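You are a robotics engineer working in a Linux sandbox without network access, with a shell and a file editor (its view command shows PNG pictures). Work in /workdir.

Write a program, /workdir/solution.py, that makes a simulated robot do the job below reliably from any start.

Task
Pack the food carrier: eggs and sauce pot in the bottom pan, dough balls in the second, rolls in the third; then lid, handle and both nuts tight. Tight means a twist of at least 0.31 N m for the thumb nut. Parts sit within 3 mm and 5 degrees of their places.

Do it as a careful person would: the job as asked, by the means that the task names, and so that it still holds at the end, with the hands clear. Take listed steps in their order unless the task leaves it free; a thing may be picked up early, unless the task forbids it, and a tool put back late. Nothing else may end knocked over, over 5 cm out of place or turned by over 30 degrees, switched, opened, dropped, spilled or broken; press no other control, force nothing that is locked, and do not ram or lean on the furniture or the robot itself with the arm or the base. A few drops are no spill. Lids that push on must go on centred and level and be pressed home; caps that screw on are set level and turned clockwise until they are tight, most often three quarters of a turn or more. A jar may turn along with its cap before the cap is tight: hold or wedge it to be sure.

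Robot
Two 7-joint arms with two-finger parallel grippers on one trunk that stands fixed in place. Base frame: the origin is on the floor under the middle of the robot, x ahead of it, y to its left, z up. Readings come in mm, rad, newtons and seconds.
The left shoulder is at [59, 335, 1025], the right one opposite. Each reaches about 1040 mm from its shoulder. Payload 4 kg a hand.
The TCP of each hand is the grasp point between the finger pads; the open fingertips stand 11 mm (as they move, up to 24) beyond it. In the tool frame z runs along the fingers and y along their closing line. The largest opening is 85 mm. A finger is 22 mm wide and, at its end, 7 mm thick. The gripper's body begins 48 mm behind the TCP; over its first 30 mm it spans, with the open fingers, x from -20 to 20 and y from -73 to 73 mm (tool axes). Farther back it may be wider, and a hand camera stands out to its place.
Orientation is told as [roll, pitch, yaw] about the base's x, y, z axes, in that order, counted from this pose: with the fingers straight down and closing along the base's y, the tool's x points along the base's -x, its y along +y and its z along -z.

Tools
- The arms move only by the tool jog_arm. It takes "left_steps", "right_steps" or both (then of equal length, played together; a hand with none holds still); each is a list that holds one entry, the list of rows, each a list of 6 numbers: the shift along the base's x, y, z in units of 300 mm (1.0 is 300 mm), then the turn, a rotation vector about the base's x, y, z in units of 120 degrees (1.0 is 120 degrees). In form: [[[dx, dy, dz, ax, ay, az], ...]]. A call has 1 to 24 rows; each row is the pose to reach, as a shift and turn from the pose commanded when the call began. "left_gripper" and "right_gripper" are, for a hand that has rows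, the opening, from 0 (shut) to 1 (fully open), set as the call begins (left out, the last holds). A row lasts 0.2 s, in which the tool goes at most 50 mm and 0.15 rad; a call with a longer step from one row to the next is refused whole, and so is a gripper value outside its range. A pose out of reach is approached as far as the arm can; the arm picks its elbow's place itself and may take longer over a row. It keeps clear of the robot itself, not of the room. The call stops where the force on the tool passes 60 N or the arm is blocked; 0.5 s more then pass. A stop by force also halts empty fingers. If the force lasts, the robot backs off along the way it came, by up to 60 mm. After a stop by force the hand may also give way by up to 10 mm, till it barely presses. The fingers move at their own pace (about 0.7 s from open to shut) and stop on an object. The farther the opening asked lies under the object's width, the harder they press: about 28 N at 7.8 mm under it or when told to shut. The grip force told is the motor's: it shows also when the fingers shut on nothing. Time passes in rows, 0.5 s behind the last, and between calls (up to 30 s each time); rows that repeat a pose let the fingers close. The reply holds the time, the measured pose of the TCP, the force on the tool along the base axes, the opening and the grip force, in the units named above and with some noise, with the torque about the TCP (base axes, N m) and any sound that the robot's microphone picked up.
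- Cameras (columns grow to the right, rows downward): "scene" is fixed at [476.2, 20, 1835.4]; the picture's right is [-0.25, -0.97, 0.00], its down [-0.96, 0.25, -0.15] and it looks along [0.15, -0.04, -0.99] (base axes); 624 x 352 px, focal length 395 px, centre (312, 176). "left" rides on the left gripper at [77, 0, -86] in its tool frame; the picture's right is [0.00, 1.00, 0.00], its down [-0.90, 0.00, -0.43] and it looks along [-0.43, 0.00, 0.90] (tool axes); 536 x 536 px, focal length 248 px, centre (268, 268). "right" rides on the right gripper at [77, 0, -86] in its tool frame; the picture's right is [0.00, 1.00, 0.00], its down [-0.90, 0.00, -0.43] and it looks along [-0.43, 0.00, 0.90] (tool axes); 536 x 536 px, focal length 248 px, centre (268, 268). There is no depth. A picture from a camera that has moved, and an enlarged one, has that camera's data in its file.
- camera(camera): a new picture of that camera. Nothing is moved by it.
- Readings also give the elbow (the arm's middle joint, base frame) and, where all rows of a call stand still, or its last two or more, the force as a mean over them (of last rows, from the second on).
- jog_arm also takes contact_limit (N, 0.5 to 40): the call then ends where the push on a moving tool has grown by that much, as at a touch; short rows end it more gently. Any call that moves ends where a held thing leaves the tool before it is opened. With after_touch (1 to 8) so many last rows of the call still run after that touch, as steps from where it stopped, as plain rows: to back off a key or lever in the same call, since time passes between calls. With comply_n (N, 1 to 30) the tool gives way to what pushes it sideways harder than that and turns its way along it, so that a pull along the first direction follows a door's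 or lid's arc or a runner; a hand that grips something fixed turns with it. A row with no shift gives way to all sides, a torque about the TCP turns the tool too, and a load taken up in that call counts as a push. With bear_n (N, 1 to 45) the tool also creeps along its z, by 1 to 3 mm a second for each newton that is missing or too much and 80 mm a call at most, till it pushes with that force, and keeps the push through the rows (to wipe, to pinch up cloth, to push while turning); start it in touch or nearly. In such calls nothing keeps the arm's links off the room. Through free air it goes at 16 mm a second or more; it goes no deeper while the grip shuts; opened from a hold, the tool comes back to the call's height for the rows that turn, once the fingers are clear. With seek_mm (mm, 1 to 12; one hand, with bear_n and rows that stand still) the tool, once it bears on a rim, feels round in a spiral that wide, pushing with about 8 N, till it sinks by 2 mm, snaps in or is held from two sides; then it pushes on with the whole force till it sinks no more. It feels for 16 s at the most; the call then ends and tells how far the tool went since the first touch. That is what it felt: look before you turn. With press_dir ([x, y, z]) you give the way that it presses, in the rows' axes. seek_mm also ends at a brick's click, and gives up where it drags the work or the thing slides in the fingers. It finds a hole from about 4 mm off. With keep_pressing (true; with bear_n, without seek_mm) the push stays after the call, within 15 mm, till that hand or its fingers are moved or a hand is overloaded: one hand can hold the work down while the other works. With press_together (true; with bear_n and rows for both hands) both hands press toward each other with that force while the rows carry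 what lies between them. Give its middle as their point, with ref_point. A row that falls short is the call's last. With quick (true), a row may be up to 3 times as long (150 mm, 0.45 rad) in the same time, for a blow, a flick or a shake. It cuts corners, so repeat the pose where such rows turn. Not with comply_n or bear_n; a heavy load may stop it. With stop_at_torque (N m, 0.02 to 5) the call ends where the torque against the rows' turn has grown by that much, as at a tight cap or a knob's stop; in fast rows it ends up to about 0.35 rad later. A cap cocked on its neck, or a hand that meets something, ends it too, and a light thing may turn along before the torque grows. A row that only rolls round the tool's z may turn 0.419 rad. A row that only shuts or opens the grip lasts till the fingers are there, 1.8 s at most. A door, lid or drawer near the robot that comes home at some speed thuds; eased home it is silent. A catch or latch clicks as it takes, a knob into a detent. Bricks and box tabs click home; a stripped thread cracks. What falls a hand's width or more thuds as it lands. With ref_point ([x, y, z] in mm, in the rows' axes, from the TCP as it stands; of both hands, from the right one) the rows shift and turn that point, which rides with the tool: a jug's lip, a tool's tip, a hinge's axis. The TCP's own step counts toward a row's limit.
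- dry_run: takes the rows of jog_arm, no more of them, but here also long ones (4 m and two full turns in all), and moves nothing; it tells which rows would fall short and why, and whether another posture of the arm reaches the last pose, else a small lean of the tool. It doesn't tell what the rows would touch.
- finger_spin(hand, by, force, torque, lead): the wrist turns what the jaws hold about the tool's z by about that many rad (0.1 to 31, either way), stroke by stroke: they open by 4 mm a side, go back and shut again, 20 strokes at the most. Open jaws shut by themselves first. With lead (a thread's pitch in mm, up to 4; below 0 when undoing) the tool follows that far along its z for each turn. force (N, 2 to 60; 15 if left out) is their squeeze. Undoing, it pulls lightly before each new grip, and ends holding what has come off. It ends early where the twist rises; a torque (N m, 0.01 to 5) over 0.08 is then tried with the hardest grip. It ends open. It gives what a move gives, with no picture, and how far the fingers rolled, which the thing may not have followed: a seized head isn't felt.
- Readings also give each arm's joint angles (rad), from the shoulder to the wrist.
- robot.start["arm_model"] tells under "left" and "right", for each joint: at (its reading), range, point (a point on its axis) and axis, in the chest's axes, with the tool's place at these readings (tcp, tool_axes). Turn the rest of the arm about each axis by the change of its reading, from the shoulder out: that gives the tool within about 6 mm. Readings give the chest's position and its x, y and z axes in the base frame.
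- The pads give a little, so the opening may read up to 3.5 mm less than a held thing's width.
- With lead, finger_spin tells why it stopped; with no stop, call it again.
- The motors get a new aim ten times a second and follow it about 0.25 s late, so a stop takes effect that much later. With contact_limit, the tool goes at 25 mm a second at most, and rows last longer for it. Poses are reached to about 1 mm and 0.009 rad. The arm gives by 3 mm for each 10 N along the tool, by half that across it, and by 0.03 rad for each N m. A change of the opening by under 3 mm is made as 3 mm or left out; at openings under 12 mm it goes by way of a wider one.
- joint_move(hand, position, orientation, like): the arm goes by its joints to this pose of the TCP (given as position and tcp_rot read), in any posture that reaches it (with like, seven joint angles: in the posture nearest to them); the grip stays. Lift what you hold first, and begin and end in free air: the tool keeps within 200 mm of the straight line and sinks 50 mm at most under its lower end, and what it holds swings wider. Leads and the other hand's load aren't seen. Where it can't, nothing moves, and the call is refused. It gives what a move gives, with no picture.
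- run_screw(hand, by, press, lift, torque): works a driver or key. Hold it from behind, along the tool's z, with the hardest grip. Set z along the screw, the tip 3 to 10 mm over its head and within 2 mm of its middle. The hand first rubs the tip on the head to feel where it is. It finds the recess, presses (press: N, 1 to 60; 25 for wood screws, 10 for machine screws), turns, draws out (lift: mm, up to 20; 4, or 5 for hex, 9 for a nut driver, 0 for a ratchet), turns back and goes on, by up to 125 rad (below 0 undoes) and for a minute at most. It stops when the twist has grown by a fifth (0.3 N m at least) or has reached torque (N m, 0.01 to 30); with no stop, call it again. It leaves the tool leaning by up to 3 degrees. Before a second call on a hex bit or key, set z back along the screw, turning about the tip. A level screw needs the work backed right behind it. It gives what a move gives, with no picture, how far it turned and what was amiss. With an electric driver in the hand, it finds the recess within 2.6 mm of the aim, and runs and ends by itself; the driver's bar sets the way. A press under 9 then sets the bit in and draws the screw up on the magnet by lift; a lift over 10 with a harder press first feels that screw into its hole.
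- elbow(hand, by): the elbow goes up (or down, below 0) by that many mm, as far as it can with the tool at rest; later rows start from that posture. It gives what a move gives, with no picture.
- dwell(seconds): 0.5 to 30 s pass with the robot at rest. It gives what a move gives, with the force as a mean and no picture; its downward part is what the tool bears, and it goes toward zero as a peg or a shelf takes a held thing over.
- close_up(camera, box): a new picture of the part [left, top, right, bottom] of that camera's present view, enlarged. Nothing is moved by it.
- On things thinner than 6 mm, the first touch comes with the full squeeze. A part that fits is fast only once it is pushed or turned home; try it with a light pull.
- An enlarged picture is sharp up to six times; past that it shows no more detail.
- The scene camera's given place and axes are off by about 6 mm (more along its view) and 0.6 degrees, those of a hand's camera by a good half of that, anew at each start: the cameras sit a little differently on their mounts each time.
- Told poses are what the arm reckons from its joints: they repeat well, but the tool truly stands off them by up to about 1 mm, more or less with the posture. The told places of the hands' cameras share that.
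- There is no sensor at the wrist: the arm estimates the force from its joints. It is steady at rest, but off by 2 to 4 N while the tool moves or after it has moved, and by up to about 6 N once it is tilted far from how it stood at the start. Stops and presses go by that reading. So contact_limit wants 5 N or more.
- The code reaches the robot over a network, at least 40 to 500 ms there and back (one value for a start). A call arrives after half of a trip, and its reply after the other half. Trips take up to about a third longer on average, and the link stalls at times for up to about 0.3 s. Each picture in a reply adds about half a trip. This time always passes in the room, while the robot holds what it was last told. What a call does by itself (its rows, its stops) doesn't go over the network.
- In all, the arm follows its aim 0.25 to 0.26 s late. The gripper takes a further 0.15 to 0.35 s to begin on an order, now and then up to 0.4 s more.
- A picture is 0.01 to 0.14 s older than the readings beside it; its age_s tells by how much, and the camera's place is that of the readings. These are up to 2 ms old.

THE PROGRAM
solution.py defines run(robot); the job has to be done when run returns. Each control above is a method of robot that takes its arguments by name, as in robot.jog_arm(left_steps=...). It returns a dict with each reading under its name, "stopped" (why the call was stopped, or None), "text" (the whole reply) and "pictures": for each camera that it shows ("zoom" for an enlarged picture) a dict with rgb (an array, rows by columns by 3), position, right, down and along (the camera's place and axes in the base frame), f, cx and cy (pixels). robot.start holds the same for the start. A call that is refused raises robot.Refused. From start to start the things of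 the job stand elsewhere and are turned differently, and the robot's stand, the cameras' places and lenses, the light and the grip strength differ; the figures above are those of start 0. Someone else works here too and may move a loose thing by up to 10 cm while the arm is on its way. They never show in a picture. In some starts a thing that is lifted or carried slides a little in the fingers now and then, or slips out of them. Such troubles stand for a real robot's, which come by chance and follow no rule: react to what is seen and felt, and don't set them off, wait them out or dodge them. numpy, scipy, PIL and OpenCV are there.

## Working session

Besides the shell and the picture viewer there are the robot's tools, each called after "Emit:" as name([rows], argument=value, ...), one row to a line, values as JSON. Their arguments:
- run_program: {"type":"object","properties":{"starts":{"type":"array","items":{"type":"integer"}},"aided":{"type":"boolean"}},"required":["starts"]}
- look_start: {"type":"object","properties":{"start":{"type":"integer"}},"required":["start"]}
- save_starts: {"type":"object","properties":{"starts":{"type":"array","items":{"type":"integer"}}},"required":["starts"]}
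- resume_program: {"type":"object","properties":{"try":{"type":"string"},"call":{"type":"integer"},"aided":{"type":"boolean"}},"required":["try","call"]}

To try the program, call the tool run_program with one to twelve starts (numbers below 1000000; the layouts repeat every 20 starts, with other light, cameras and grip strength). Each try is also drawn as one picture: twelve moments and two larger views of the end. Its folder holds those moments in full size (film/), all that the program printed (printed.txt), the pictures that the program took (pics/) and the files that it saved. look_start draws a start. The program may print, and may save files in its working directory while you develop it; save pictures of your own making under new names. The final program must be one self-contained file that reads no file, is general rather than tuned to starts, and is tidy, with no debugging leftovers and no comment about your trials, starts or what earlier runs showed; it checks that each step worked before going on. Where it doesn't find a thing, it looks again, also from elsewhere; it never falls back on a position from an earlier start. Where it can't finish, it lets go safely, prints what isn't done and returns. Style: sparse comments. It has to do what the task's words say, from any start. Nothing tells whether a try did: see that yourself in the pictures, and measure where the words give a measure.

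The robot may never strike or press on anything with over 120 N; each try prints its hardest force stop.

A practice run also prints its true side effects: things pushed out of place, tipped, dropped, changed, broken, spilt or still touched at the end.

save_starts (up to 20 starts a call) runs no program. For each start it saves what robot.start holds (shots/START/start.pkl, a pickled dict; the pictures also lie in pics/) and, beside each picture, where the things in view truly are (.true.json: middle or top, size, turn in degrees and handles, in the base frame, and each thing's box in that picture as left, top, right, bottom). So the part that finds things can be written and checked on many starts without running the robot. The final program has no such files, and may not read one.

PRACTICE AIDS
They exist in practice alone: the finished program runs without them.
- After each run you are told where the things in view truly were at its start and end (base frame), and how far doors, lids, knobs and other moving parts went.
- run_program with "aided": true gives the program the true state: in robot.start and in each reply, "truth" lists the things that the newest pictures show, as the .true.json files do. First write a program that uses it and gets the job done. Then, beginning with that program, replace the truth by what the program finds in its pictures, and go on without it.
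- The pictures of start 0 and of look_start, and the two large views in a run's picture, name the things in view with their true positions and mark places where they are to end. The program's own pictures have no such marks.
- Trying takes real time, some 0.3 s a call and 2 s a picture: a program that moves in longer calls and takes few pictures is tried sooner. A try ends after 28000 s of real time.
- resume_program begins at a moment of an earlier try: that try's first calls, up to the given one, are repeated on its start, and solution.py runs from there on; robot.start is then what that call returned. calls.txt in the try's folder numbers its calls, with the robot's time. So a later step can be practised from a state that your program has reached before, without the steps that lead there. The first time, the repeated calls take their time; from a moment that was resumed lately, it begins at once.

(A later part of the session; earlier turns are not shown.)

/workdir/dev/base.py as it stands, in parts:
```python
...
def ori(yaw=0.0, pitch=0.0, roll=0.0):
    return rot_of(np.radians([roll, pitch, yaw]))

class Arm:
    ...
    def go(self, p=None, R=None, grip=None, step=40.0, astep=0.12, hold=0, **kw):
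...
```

View /workdir/tmp/m.png

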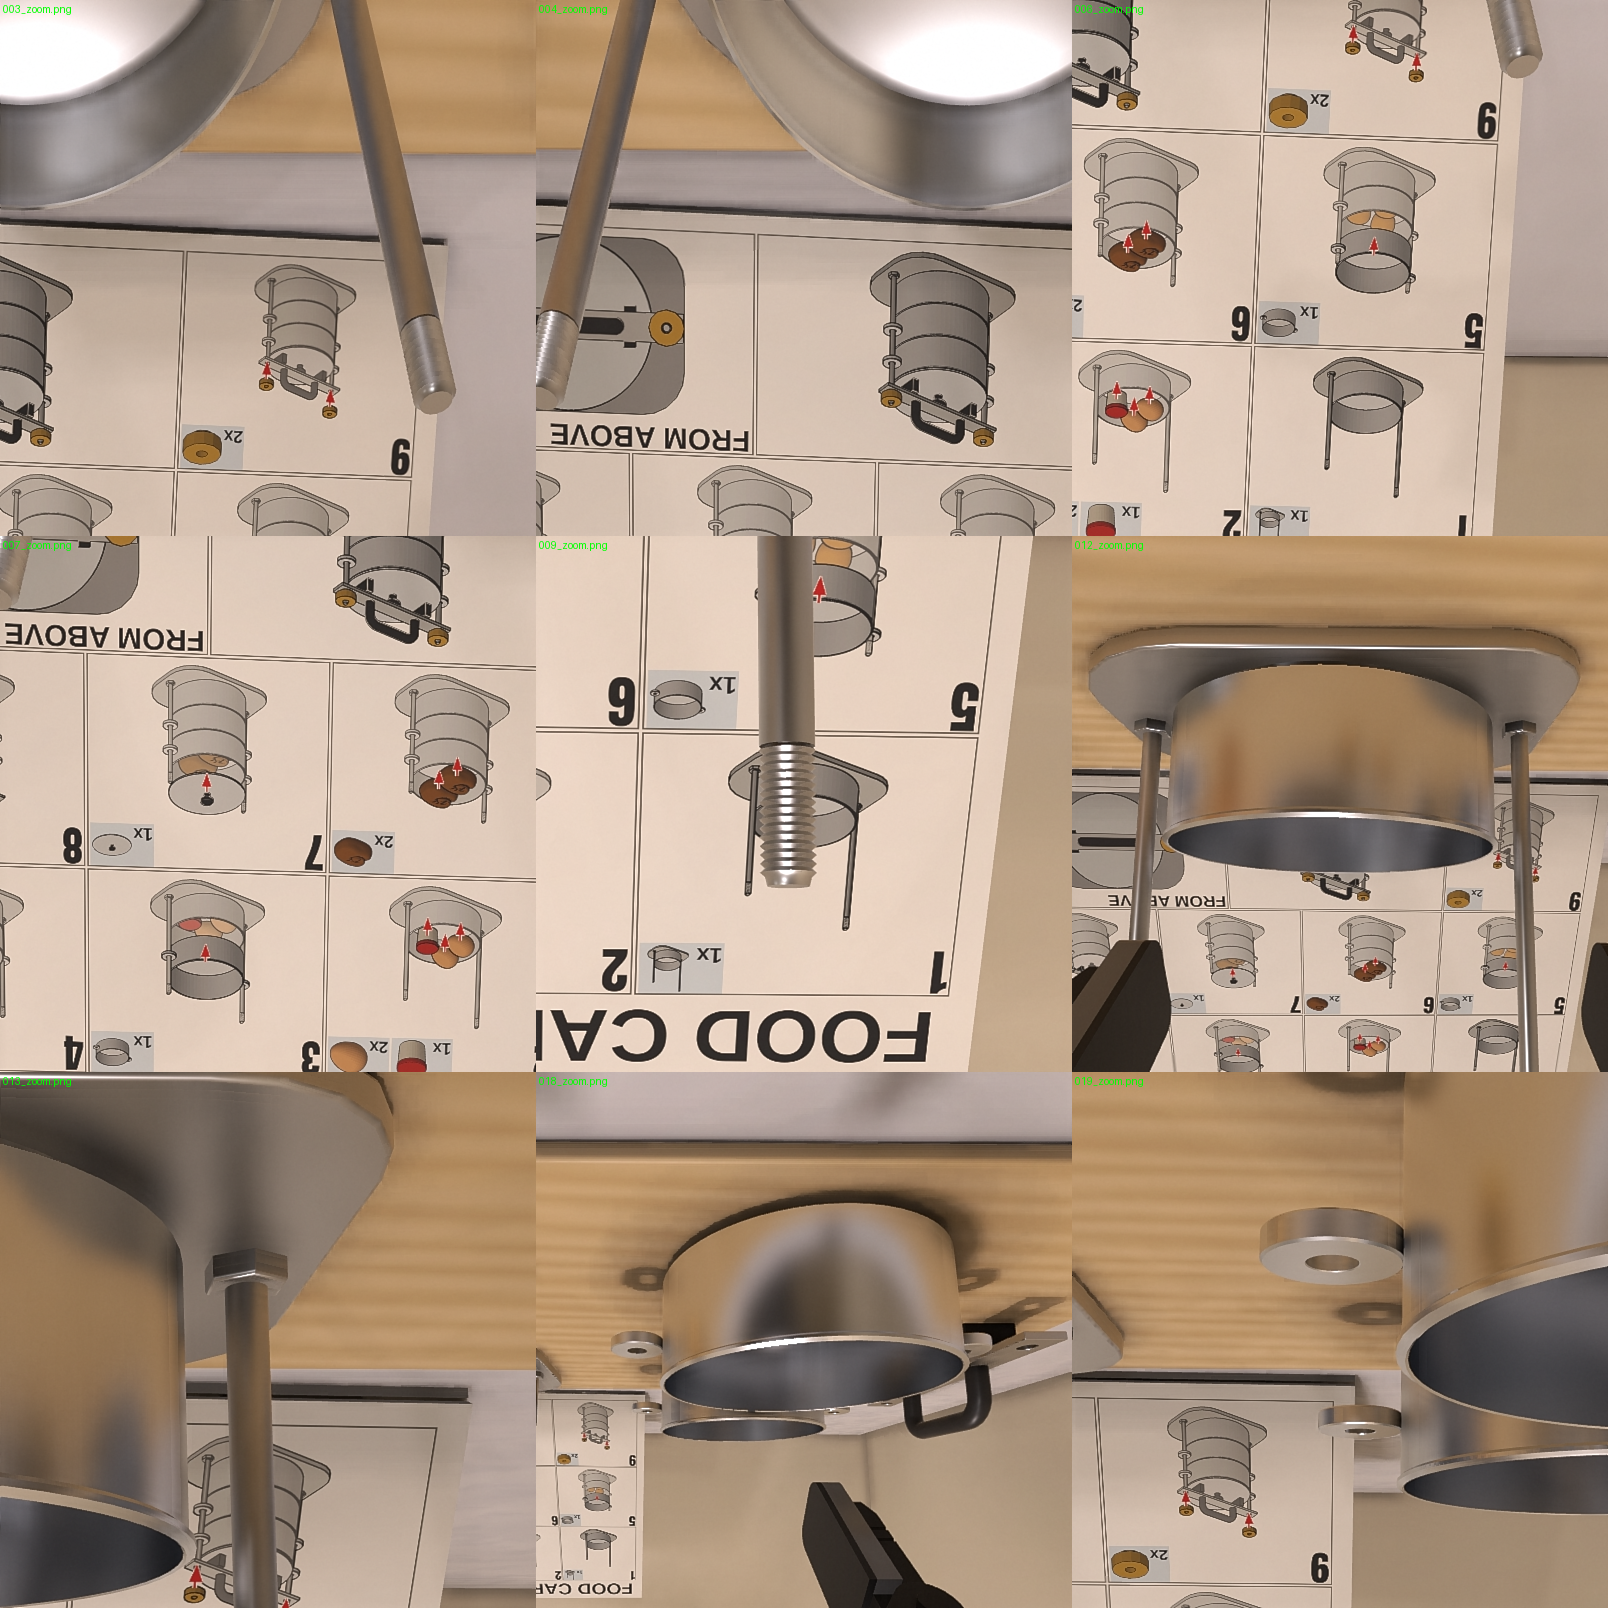

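View /workdir/tmp/m2.png

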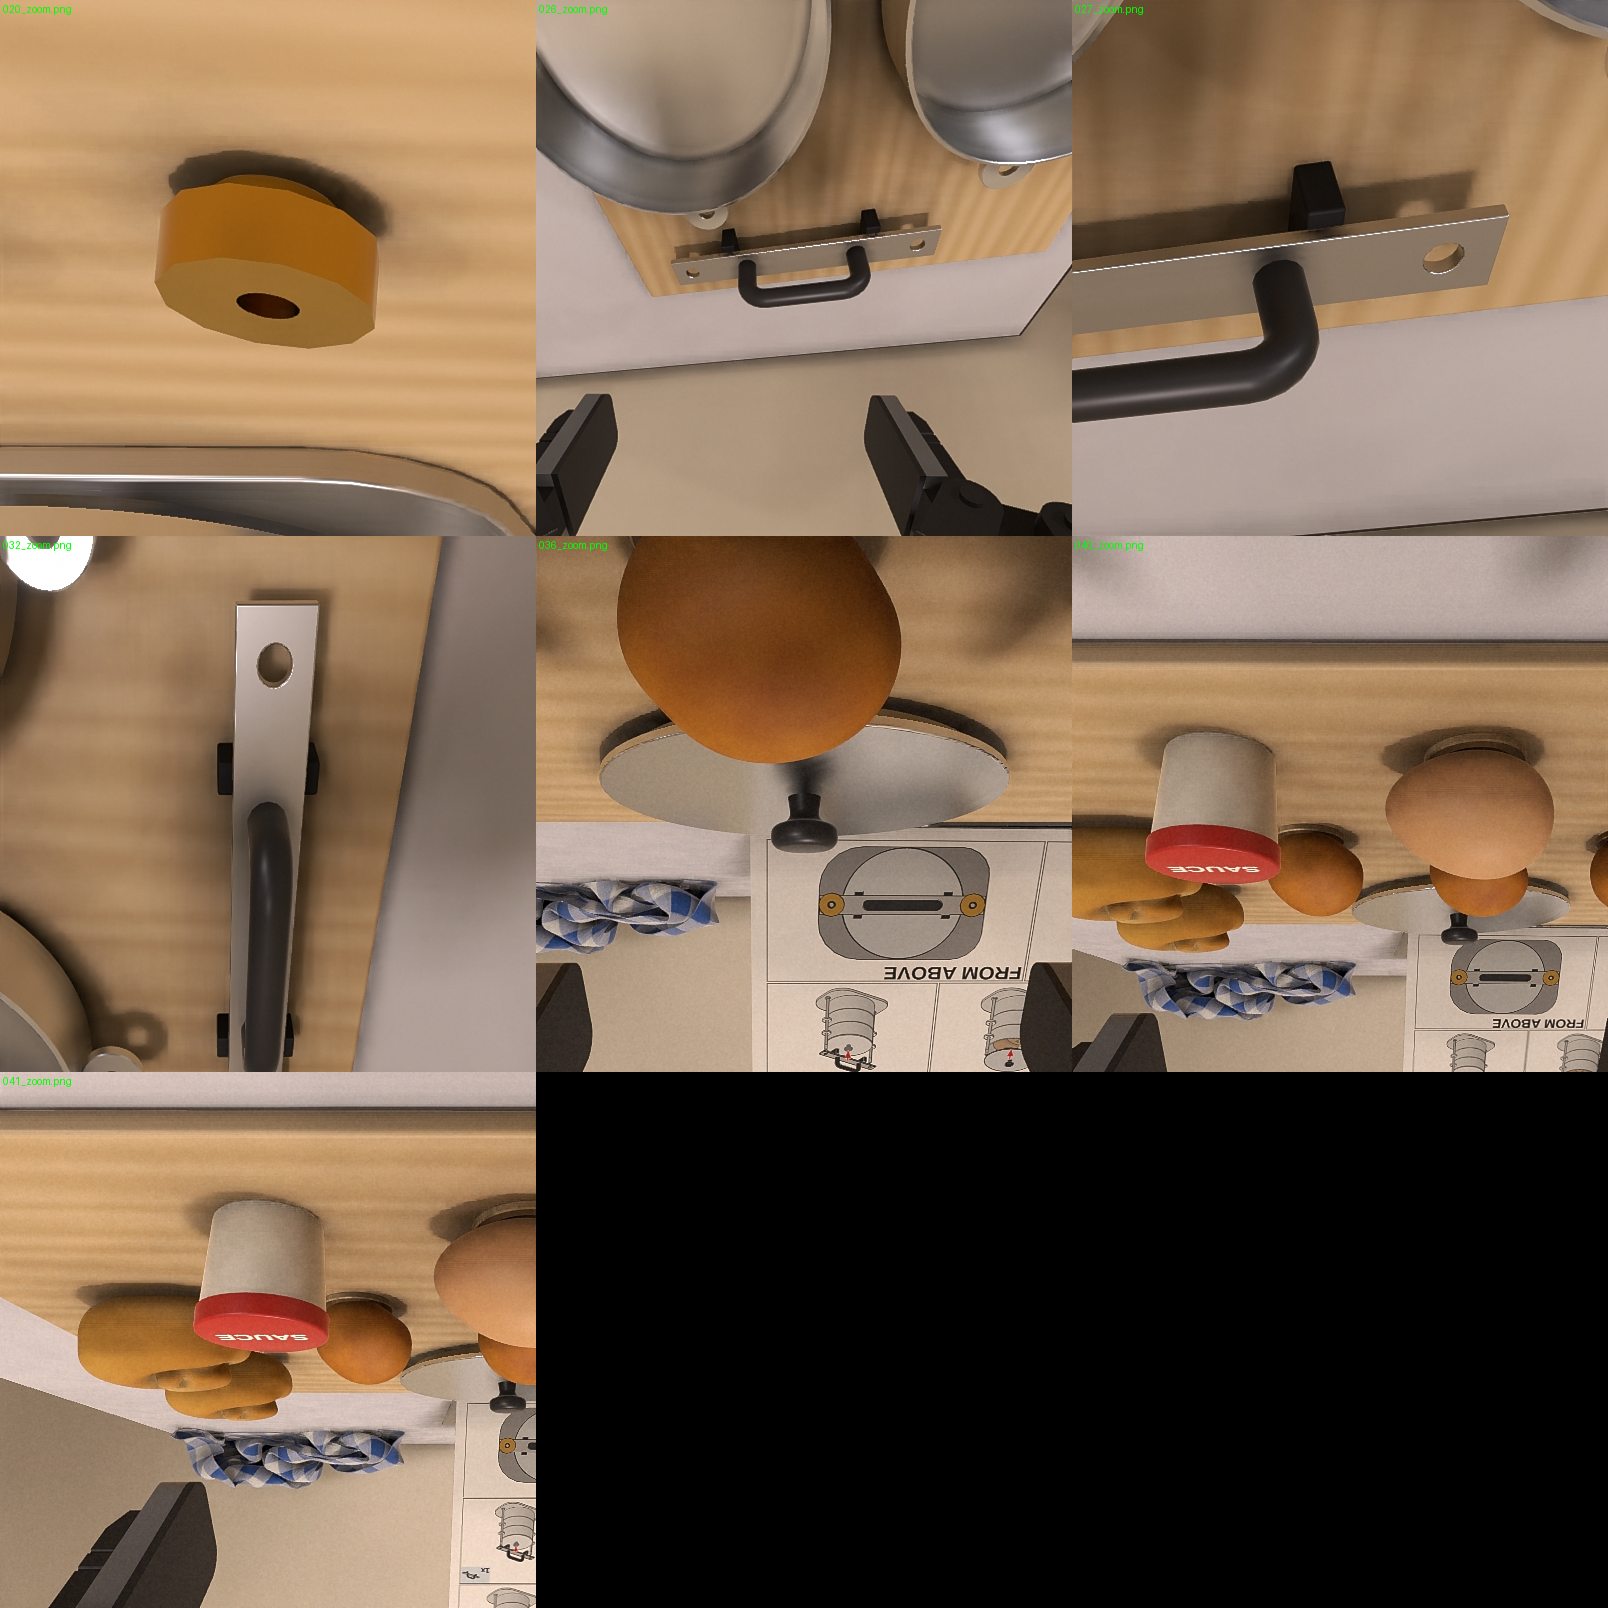

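```bash
cd /workdir; cat dev/base.py > solution.py; cat >> solution.py <<'E'

def st(a, tag=''):
    r = a.r; s = a.side
    print(tag, r['time_s'], 'p', a.pos, 'F', a.force, 'M', r[s+'_moment'], 'gap', a.gap, 'gf', r[s+'_grip_force'], 'elbow', r[s+'_elbow'], r['stopped'])

def run(robot):
    L, R = Arm(robot, 'left'), Arm(robot, 'right')
    for name, p, yaw, w in (('ball', [678, -182, 750], 0, 43), ('roll', [674, -345, 750], 90-180, 54), ('egg', [594, -113, 750], -90, 42), ('pot', [594, -280, 755], -90, 42)):
        R.go([p[0], p[1], 860], ori(yaw), grip=w + 14)
        R.go(p)
        g = w + 14
        for k in range(8):
            g -= 3.05
            R.go(grip=g, hold=2); st(R, f'{name} ask {g:.1f}')
            if R.r['right_grip_force'] > (25 if name != 'roll' else 6): break
        R.go(grip=w + 14, hold=2); st(R, 'open')
        R.go([p[0], p[1], 860])
    R.go([500, -300, 950])
    L.go([700, 60, 1000], ori(0, -25), grip=0)
    L.go([750, 40, 850])
    L.go([750, 40, 770]); st(L)
    L.go([680, 40, 770], contact_limit=25, step=4); st(L)
    robot.camera(camera='scene')
    L.go(L.p + [5, 0, 0]); st(L)
    L.go(L.p + [0, 0, 100]); st(L)
E
```

```text
(no output)
```

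Emit:
run_program(starts=[0], aided=true)

```text
start 0: the program ran to its end; ended at 136 s after 56 calls; force stops 0; side effects: carrier roll broken; picture: runs/005_start0/film.png
truly, at the start (base frame, mm): stacking pan middle [629.0, 305.0, 757.0], turned -90.0 degrees; stacking pan middle [799.0, 305.0, 757.0], turned -90.0 degrees; boiled egg middle [594.0, -113.0, 748.0], turned -88.0 degrees; boiled egg middle [594.0, -198.0, 748.0], turned -88.0 degrees; sauce pot middle [594.0, -280.0, 747.0], turned -90.0 degrees; dough ball middle [678.0, -107.0, 745.0], turned -84.0 degrees; dough ball middle [678.0, -182.0, 745.0], turned -84.0 degrees; dough ball middle [678.0, -257.0, 745.0], turned -84.0 degrees; knotted roll middle [674.0, -345.0, 748.0], turned -90.0 degrees; knotted roll middle [764.0, -345.0, 748.0], turned -90.0 degrees; carrier lid middle [804.0, -175.0, 742.0], turned -90.0 degrees; carrier handle middle [744.0, 450.0, 763.0], turned 0.0 degrees; thumb nut middle [614.0, 140.0, 736.0], turned -90.0 degrees; thumb nut middle [614.0, 75.0, 736.0], turned -90.0 degrees; carrier parts board middle [714.0, 40.0, 725.0], turned -90.0 degrees; bottom pan middle [789.0, 40.0, 839.0], turned -90.0 degrees
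truly, at the end (base frame, mm): stacking pan middle [629.0, 305.0, 757.0], turned -90.0 degrees; stacking pan middle [799.0, 305.0, 757.0], turned -90.0 degrees; boiled egg middle [594.0, -113.0, 748.0], turned -88.0 degrees; boiled egg middle [594.0, -198.0, 748.0], turned -88.0 degrees; sauce pot middle [593.0, -280.0, 747.0], turned -90.0 degrees; dough ball middle [678.0, -107.0, 745.0], turned -84.0 degrees; dough ball middle [677.0, -183.0, 745.0], turned -85.0 degrees; dough ball middle [678.0, -257.0, 745.0], turned -84.0 degrees; knotted roll middle [649.0, -344.0, 746.0], turned -92.0 degrees; knotted roll middle [764.0, -345.0, 748.0], turned -90.0 degrees; carrier lid middle [804.0, -175.0, 742.0], turned -90.0 degrees; carrier handle middle [744.0, 450.0, 763.0], turned 0.0 degrees; thumb nut middle [614.0, 140.0, 736.0], turned -90.0 degrees; thumb nut middle [614.0, 75.0, 736.0], turned -90.0 degrees; bottom pan middle [734.0, 42.0, 839.0], turned -90.0 degrees; carrier parts board middle [714.0, 40.0, 725.0], turned -90.0 degrees
43.8 89.4 p [ 594.1 -112.9  750.4] F [-1.2 -1.7  4.5] M [0.13, -0.11, 0.1] gap 43.7 gf 0.1 elbow [424.8, -314.1, 1233.0] None
egg ask 40.8 91.3 p [ 593.4 -112.8  750.7] F [-1.2 -2.   4.9] M [0.18, -0.02, 0.05] gap 41.3 gf 7.6 elbow [425.0, -314.1, 1234.1] None
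egg ask 37.7 92.9 p [ 593.4 -112.8  750.7] F [-1.2 -2.2  5. ] M [0.18, -0.02, 0.03] gap 41.3 gf 7.4 elbow [425.0, -314.1, 1234.1] None
egg ask 34.7 94.7 p [ 593.5 -112.8  750.8] F [-1.4 -2.   4.9] M [0.15, -0.07, 0.03] gap 41.3 gf 15.2 elbow [425.0, -314.1, 1234.1] None
egg ask 31.6 96.5 p [ 593.5 -112.8  750.8] F [-1.4 -2.1  5. ] M [0.17, -0.08, 0.03] gap 40.8 gf 27.2 elbow [425.0, -314.1, 1234.1] None
open 98.7 p [ 593.4 -112.8  750.8] F [-1.  -1.8  0.2] M [0.2, -0.09, 0.03] gap 56.4 gf 0.1 elbow [425.0, -314.1, 1234.1] None
pot ask 53.0 105.5 p [ 593.5 -280.   753.3] F [-0.4  0.1  1.3] M [-0.07, -0.08, -0.01] gap 53.5 gf 0.0 elbow [396.2, -430.1, 1256.9] None
pot ask 49.9 107.2 p [ 593.5 -280.   753.3] F [-0.2 -0.2  1.2] M [0.0, -0.04, -0.03] gap 50.4 gf 0.1 elbow [396.2, -430.1, 1256.9] None
pot ask 46.9 108.7 p [ 593.5 -280.   753.3] F [-0.4 -0.1  1.2] M [-0.05, -0.07, -0.03] gap 47.5 gf 0.0 elbow [396.2, -430.1, 1256.9] None
pot ask 43.8 110.3 p [ 593.5 -280.   753.3] F [-0.2  0.   1. ] M [-0.04, -0.03, -0.03] gap 43.7 gf 0.1 elbow [396.2, -430.1, 1256.9] None
pot ask 40.8 111.8 p [ 593.5 -280.   753.3] F [-0.2  0.   1.2] M [-0.04, -0.03, -0.04] gap 41.3 gf 1.5 elbow [396.2, -430.1, 1256.9] None
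pot ask 37.7 113.7 p [ 593.5 -280.   753.5] F [-0.1 -0.1  1.1] M [-0.02, -0.04, -0.04] gap 41.3 gf 16.2 elbow [396.2, -430.1, 1256.9] None
pot ask 34.7 115.3 p [ 593.5 -280.   753.5] F [-0.2 -0.1  1.1] M [-0.01, -0.03, -0.02] gap 41.3 gf 16.9 elbow [396.2, -430.1, 1256.9] None
pot ask 31.6 116.9 p [ 593.5 -280.   753.5] F [-0.3 -0.2  1.2] M [0.0, -0.05, -0.03] gap 41.3 gf 26.9 elbow [396.2, -430.1, 1256.9] None
open 118.8 p [ 593.5 -280.   753.5] F [-0.3 -0.1  1.1] M [-0.02, -0.06, -0.02] gap 56.4 gf 0.0 elbow [396.2, -430.1, 1256.9] None
 127.7 p [752.9  39.4 776.5] F [2.9 0.5 6.1] M [-0.2, 0.05, 0.21] gap 0.0 gf 17.7 elbow [441.0, 261.1, 1190.1] None
 132.2 p [692.   41.5 781.3] F [16.8 -0.4  8.5] M [0.04, 0.41, 0.32] gap 0.0 gf 18.0 elbow [418.0, 264.0, 1234.9] None
 134.1 p [691.8  41.5 781.1] F [ 6.6  2.  11.6] M [0.01, 0.33, 0.4] gap 0.0 gf 18.2 elbow [419.0, 263.0, 1234.9] None
 135.7 p [684.9  39.8 869.3] F [ 2.   1.2 -2.6] M [-0.23, 0.11, 0.25] gap 0.0 gf 22.8 elbow [394.8, 282.0, 1274.8] None
```

```bash
cd /workdir; d=$(ls -d runs/* | tail -1); cat $d/printed.txt
```

```text
ball ask 54.0 5.5 p [ 677.7 -181.6  749.7] F [-1.1 -0.6 -1.2] M [0.11, -0.12, 0.01] gap 54.5 gf 0.1 elbow [455.9, -382.0, 1157.1] None
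ball ask 50.9 7.0 p [ 677.7 -181.6  749.7] F [-1.1 -0.7 -1.1] M [0.13, -0.15, 0.02] gap 51.1 gf 0.1 elbow [455.9, -382.0, 1157.1] None
ball ask 47.9 8.7 p [ 677.7 -181.7  749.7] F [-1.  -0.7 -1. ] M [0.13, -0.14, 0.02] gap 48.5 gf 0.1 elbow [455.9, -382.0, 1157.1] None
ball ask 44.8 10.2 p [ 677.8 -181.7  750.1] F [-0.9 -0.6 -0.3] M [0.12, -0.16, -0.02] gap 45.1 gf 0.0 elbow [455.9, -382.0, 1157.1] None
stopped stopped in row 3 (right hand): the held thing left the tool; the commanded pose is now the measured one
ball ask 41.8 11.9 p [ 677.7 -181.6  750.6] F [-1.1 -1.  -0.2] M [0.11, -0.18, -0.06] gap 42.5 gf 0.0 elbow [456.0, -381.9, 1158.0] stopped in row 3 (right hand): the held thing left the tool; the commanded pose is now the measured one
ball ask 38.7 13.8 p [ 677.8 -182.2  751.1] F [-1.7 -2.1  0. ] M [0.1, -0.19, -0.07] gap 40.1 gf 3.3 elbow [455.9, -382.9, 1158.0] None
ball ask 35.7 15.8 p [ 677.9 -183.2  751.1] F [-2.4 -4.2  0.3] M [0.11, -0.16, -0.09] gap 38.4 gf 6.2 elbow [455.9, -382.9, 1158.0] None
ball ask 32.6 17.5 p [ 678.  -184.2  751.2] F [-1.8 -4.9  1.5] M [0.09, -0.14, -0.1] gap 36.5 gf 10.6 elbow [455.9, -382.9, 1158.0] None
open 20.4 p [ 677.9 -184.7  751.3] F [-1.1 -0.6 -1.3] M [0.17, -0.15, -0.27] gap 57.6 gf 0.2 elbow [455.0, -384.0, 1157.9] None
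roll ask 65.0 29.7 p [ 674.  -344.6  751.4] F [-1.9 -1.8  4.1] M [0.2, -0.12, -0.07] gap 70.1 gf 1.9 elbow [419.0, -456.0, 1204.1] None
roll ask 61.9 32.4 p [ 674.5 -344.7  751.5] F [-1.7 -1.2  4.1] M [0.27, -0.06, -0.06] gap 67.2 gf 1.7 elbow [419.0, -456.0, 1204.1] None
roll ask 58.9 38.8 p [ 674.5 -344.8  751.6] F [-0.9 -1.9  3.3] M [0.2, -0.05, -0.09] gap 64.3 gf 0.6 elbow [418.9, -456.0, 1205.1] None
roll ask 55.8 45.1 p [ 674.5 -344.9  751.4] F [-1.1 -1.2  3.7] M [0.25, -0.05, -0.21] gap 61.7 gf 1.5 elbow [418.8, -457.1, 1205.1] None
roll ask 52.8 51.4 p [ 674.8 -344.5  751.9] F [-0.5 -1.5  4.1] M [0.21, 0.09, -0.14] gap 58.8 gf 1.2 elbow [418.9, -455.9, 1204.9] None
stopped stopped in row 1 (right hand): the held thing left the tool; the commanded pose is now the measured one
roll ask 49.7 55.5 p [ 674.9 -344.8  752.9] F [-0.4 -0.8  4.4] M [0.16, 0.08, -0.11] gap 55.7 gf 0.2 elbow [418.0, -455.9, 1206.1] stopped in row 1 (right hand): the held thing left the tool; the commanded pose is now the measured one
roll ask 46.7 61.8 p [ 674.8 -344.4  752.8] F [ 0.2 -0.8  3.3] M [0.25, 0.04, -0.1] gap 52.8 gf 4.7 elbow [418.1, -456.0, 1207.1] None
roll ask 43.6 68.2 p [ 675.4 -344.6  753.4] F [-0.3 -0.4  5.2] M [0.03, 0.0, -0.02] gap 49.7 gf 2.1 elbow [417.9, -457.0, 1206.0] None
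open 74.9 p [ 676.6 -344.3  754.3] F [ 0.  -1.   4.1] M [0.03, 0.07, -0.04] gap 72.7 gf 0.9 elbow [419.0, -456.0, 1204.9] None
egg ask 53.0 83.9 p [ 593.8 -113.   748.5] F [-1.  -1.7  1.1] M [0.13, -0.08, -0.02] gap 53.5 gf 0.1 elbow [425.9, -312.9, 1232.0] None
egg ask 49.9 85.5 p [ 593.6 -112.8  749. ] F [-1.  -1.4  1.4] M [0.13, -0.18, -0.02] gap 50.4 gf 0.0 elbow [425.1, -314.1, 1233.1] None
egg ask 46.9 87.5 p [ 593.8 -112.6  749.9] F [-0.9 -1.8  3.5] M [0.2, -0.13, -0.02] gap 46.8 gf 0.1 elbow [424.8, -313.1, 1233.0] None
egg ask 43.8 89.4 p [ 594.1 -112.9  750.4] F [-1.2 -1.7  4.5] M [0.13, -0.11, 0.1] gap 43.7 gf 0.1 elbow [424.8, -314.1, 1233.0] None
egg ask 40.8 91.3 p [ 593.4 -112.8  750.7] F [-1.2 -2.   4.9] M [0.18, -0.02, 0.05] gap 41.3 gf 7.6 elbow [425.0, -314.1, 1234.1] None
egg ask 37.7 92.9 p [ 593.4 -112.8  750.7] F [-1.2 -2.2  5. ] M [0.18, -0.02, 0.03] gap 41.3 gf 7.4 elbow [425.0, -314.1, 1234.1] None
egg ask 34.7 94.7 p [ 593.5 -112.8  750.8] F [-1.4 -2.   4.9] M [0.15, -0.07, 0.03] gap 41.3 gf 15.2 elbow [425.0, -314.1, 1234.1] None
egg ask 31.6 96.5 p [ 593.5 -112.8  750.8] F [-1.4 -2.1  5. ] M [0.17, -0.08, 0.03] gap 40.8 gf 27.2 elbow [425.0, -314.1, 1234.1] None
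open 98.7 p [ 593.4 -112.8  750.8] F [-1.  -1.8  0.2] M [0.2, -0.09, 0.03] gap 56.4 gf 0.1 elbow [425.0, -314.1, 1234.1] None
pot ask 53.0 105.5 p [ 593.5 -280.   753.3] F [-0.4  0.1  1.3] M [-0.07, -0.08, -0.01] gap 53.5 gf 0.0 elbow [396.2, -430.1, 1256.9] None
pot ask 49.9 107.2 p [ 593.5 -280.   753.3] F [-0.2 -0.2  1.2] M [0.0, -0.04, -0.03] gap 50.4 gf 0.1 elbow [396.2, -430.1, 1256.9] None
pot ask 46.9 108.7 p [ 593.5 -280.   753.3] F [-0.4 -0.1  1.2] M [-0.05, -0.07, -0.03] gap 47.5 gf 0.0 elbow [396.2, -430.1, 1256.9] None
pot ask 43.8 110.3 p [ 593.5 -280.   753.3] F [-0.2  0.   1. ] M [-0.04, -0.03, -0.03] gap 43.7 gf 0.1 elbow [396.2, -430.1, 1256.9] None
pot ask 40.8 111.8 p [ 593.5 -280.   753.3] F [-0.2  0.   1.2] M [-0.04, -0.03, -0.04] gap 41.3 gf 1.5 elbow [396.2, -430.1, 1256.9] None
pot ask 37.7 113.7 p [ 593.5 -280.   753.5] F [-0.1 -0.1  1.1] M [-0.02, -0.04, -0.04] gap 41.3 gf 16.2 elbow [396.2, -430.1, 1256.9] None
pot ask 34.7 115.3 p [ 593.5 -280.   753.5] F [-0.2 -0.1  1.1] M [-0.01, -0.03, -0.02] gap 41.3 gf 16.9 elbow [396.2, -430.1, 1256.9] None
pot ask 31.6 116.9 p [ 593.5 -280.   753.5] F [-0.3 -0.2  1.2] M [0.0, -0.05, -0.03] gap 41.3 gf 26.9 elbow [396.2, -430.1, 1256.9] None
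open 118.8 p [ 593.5 -280.   753.5] F [-0.3 -0.1  1.1] M [-0.02, -0.06, -0.02] gap 56.4 gf 0.0 elbow [396.2, -430.1, 1256.9] None
 127.7 p [752.9  39.4 776.5] F [2.9 0.5 6.1] M [-0.2, 0.05, 0.21] gap 0.0 gf 17.7 elbow [441.0, 261.1, 1190.1] None
 132.2 p [692.   41.5 781.3] F [16.8 -0.4  8.5] M [0.04, 0.41, 0.32] gap 0.0 gf 18.0 elbow [418.0, 264.0, 1234.9] None
 134.1 p [691.8  41.5 781.1] F [ 6.6  2.  11.6] M [0.01, 0.33, 0.4] gap 0.0 gf 18.2 elbow [419.0, 263.0, 1234.9] None
 135.7 p [684.9  39.8 869.3] F [ 2.   1.2 -2.6] M [-0.23, 0.11, 0.25] gap 0.0 gf 22.8 elbow [394.8, 282.0, 1274.8] None
```

View /workdir/runs/005_start0/film.png

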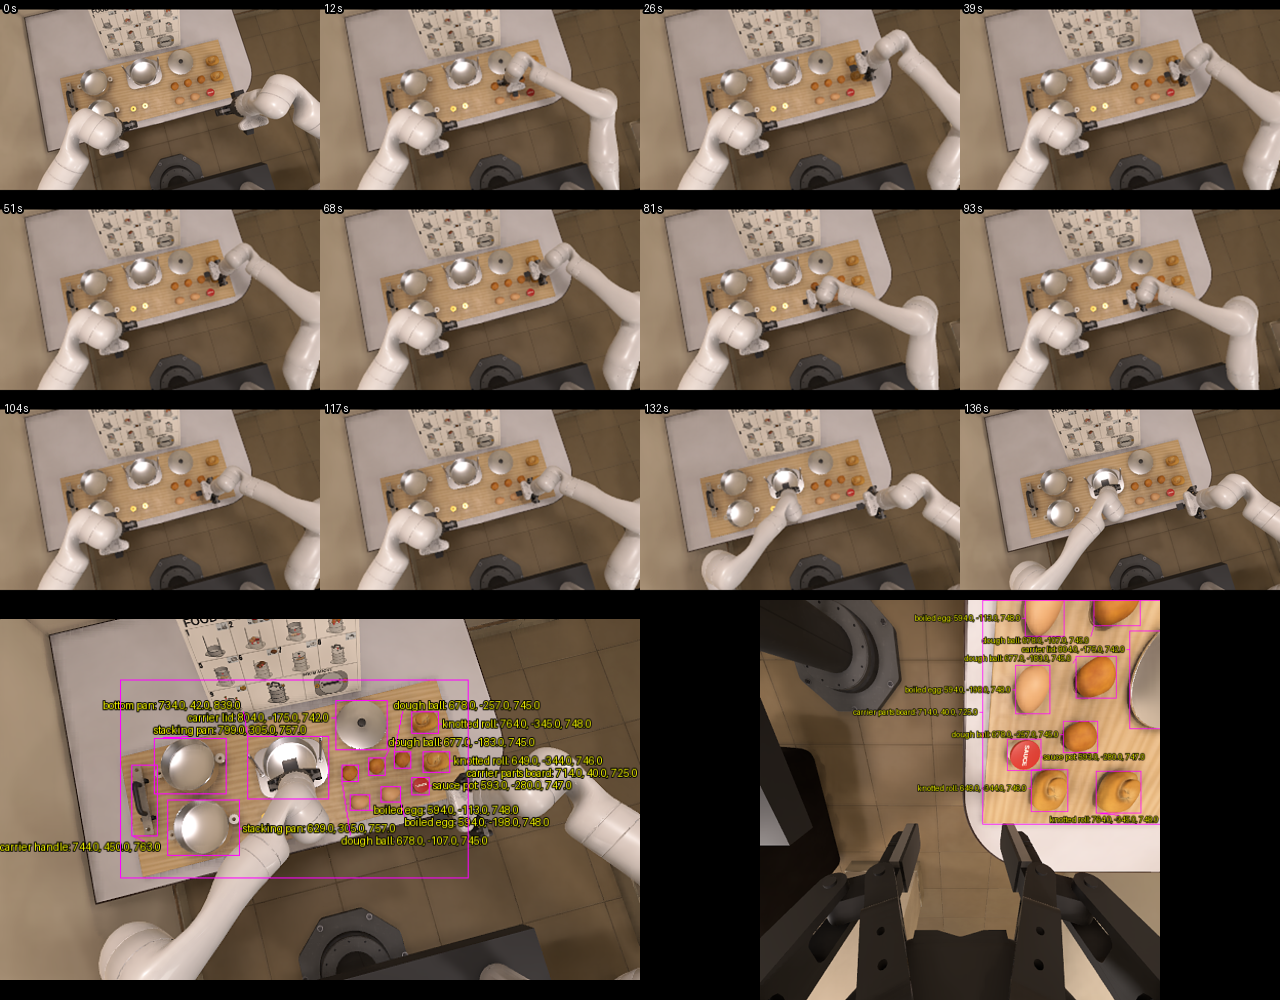

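```bash
cd /workdir; ls runs/005_start0/film; python3 -c "
from PIL import Image
import glob
fs=sorted(glob.glob('runs/005_start0/film/*.png'))
W=Image.new('RGB',(1600,1000))
for k,f in enumerate([fs[1],fs[2],fs[3],fs[6]]):
    im=Image.open(f); s=im.size[0]/624; 
    W.paste(im.crop((int(330*s),int(70*s),int(490*s),int(170*s))).resize((800,500),Image.LANCZOS),((k%2)*800,(k//2)*500))
W.save('tmp/m.png'); print(im.size)"
```

```text
00_0s.png
01_12s.png
02_26s.png
03_39s.png
04_51s.png
05_68s.png
06_81s.png
07_93s.png
08_104s.png
09_117s.png
10_132s.png
11_136s.png
(640, 400)
```

View /workdir/tmp/m.png

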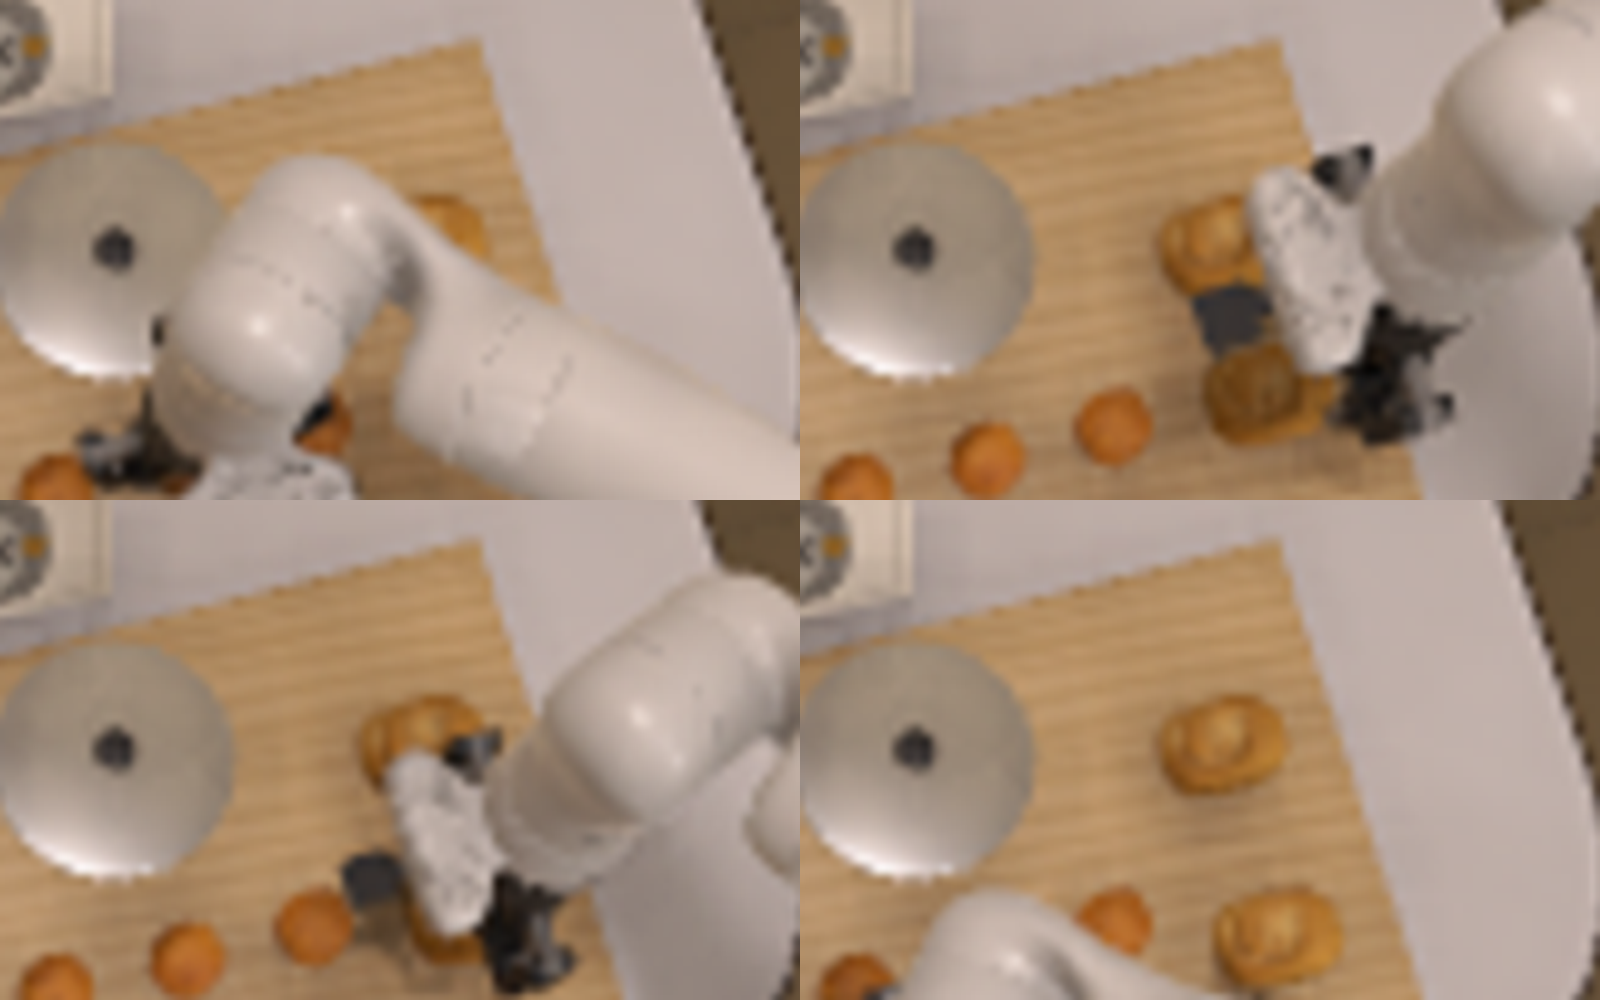

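```bash
cd /workdir; cat >> dev/base.py <<'E'

def st(a, tag=''):
    r = a.r; s = a.side
    print(tag, r['time_s'], 'p', a.pos, 'F', a.force, 'M', r[s+'_moment'], 'gap', a.gap, 'gf', r[s+'_grip_force'], r['stopped'] or '', r.get('sound', ''), flush=True)

def truth(r, name):
    return [(t['centre'], t['yaw'], t['tilt']) for t in r['truth'] if name in t['name']] if isinstance(r['truth'], list) else [(t['centre'], t['yaw'], t['tilt']) for t in r['truth']['things'] if name in t['name']]

def zoom(robot, arm, X, k):
    c = arm.pos + arm.rot @ [77, 0, -86]
    v = arm.rot.T @ (np.array(X, float) - c)
    z = v @ [-0.4316, 0, 0.9021]
    u, w = 268 + 248.2 * v[1] / z, 268 + 248.2 * (v @ [-0.9021, 0, -0.4316]) / z
    h = 268 / k
    u, w = np.clip(u, h, 536 - h), np.clip(w, h, 536 - h)
    return robot.close_up(camera=arm.side, box=[float(u - h), float(w - h), float(u + h), float(w + h)])
E
cat dev/base.py > solution.py; cat >> solution.py <<'E'

def run(robot):
    import time
    L, R = Arm(robot, 'left'), Arm(robot, 'right')
    log = []
    def shot(a, tag):
        r = robot.camera(camera=a.side)
        log.append(dict(tag=tag, side=a.side, pic=r['pictures'][a.side], pos=a.pos, rot=a.rot, gap=a.gap, q=a.r[a.side + '_joint angles']))
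        return r
    R.go([674, -345, 860], ori(-90), grip=85)
    for z in (860, 830, 800, 790):
        r = R.go([674, -345, z]); print(z, r['time_s'], truth(r, 'roll'))
    r = shot(R, 'roll'); print(truth(r, 'roll'))
    R.go([600, -300, 900], ori(0))
    for yaw, pitch, roll, p in ((0, 0, 0, [620, -230, 900]), (0, -30, 0, [600, -230, 900]), (0, 20, 0, [620, -230, 900]), (-60, 0, 0, [620, -260, 900]),
                                (-120, 0, 0, [620, -260, 900]), (30, -10, 25, [640, -260, 900]), (-30, -10, -25, [620, -200, 900]), (0, 0, 0, [640, -230, 830])):
        R.go(p, ori(yaw, pitch, roll), hold=2); shot(R, 'cal')
        print(R.r['right_elbow'], R.r['right_joint angles'])
    R.go([600, -300, 950], ori(0))
    for yaw, pitch, roll, p in ((0, 0, 0, [620, 200, 900]), (0, -30, 0, [600, 200, 900]), (0, 20, 0, [620, 200, 900]), (60, 0, 0, [620, 230, 900]),
                                (120, 0, 0, [620, 230, 900]), (-15, -10, -25, [640, 230, 900]), (30, -10, 25, [620, 200, 900]), (0, 0, 0, [640, 200, 850])):
        L.go(p, ori(yaw, pitch, roll), hold=2); shot(L, 'cal')
        print(L.r['left_elbow'], L.r['left_joint angles'])
    L.go([620, 100, 900], ori(90))
    R.go([620, -120, 950], ori(90 - 45, -50)); 
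    R.go([620, -120, 950], ori(70, -60)); st(R)
    for g in (85, 45, 0):
        L.go(grip=g, hold=3); st(L)
        log.append(dict(tag='other', pos=L.pos, rot=L.rot, gap=L.gap))
        shot(R, 'gripper')
        shot(L, 'self')
    L.go([620, 100, 900], ori(0), grip=45)
    log.append(dict(tag='other', pos=L.pos, rot=L.rot, gap=L.gap))
    shot(R, 'gripper')
    pickle.dump(log, open('cal.pkl', 'wb'))
E
```

```text
(no output)
```

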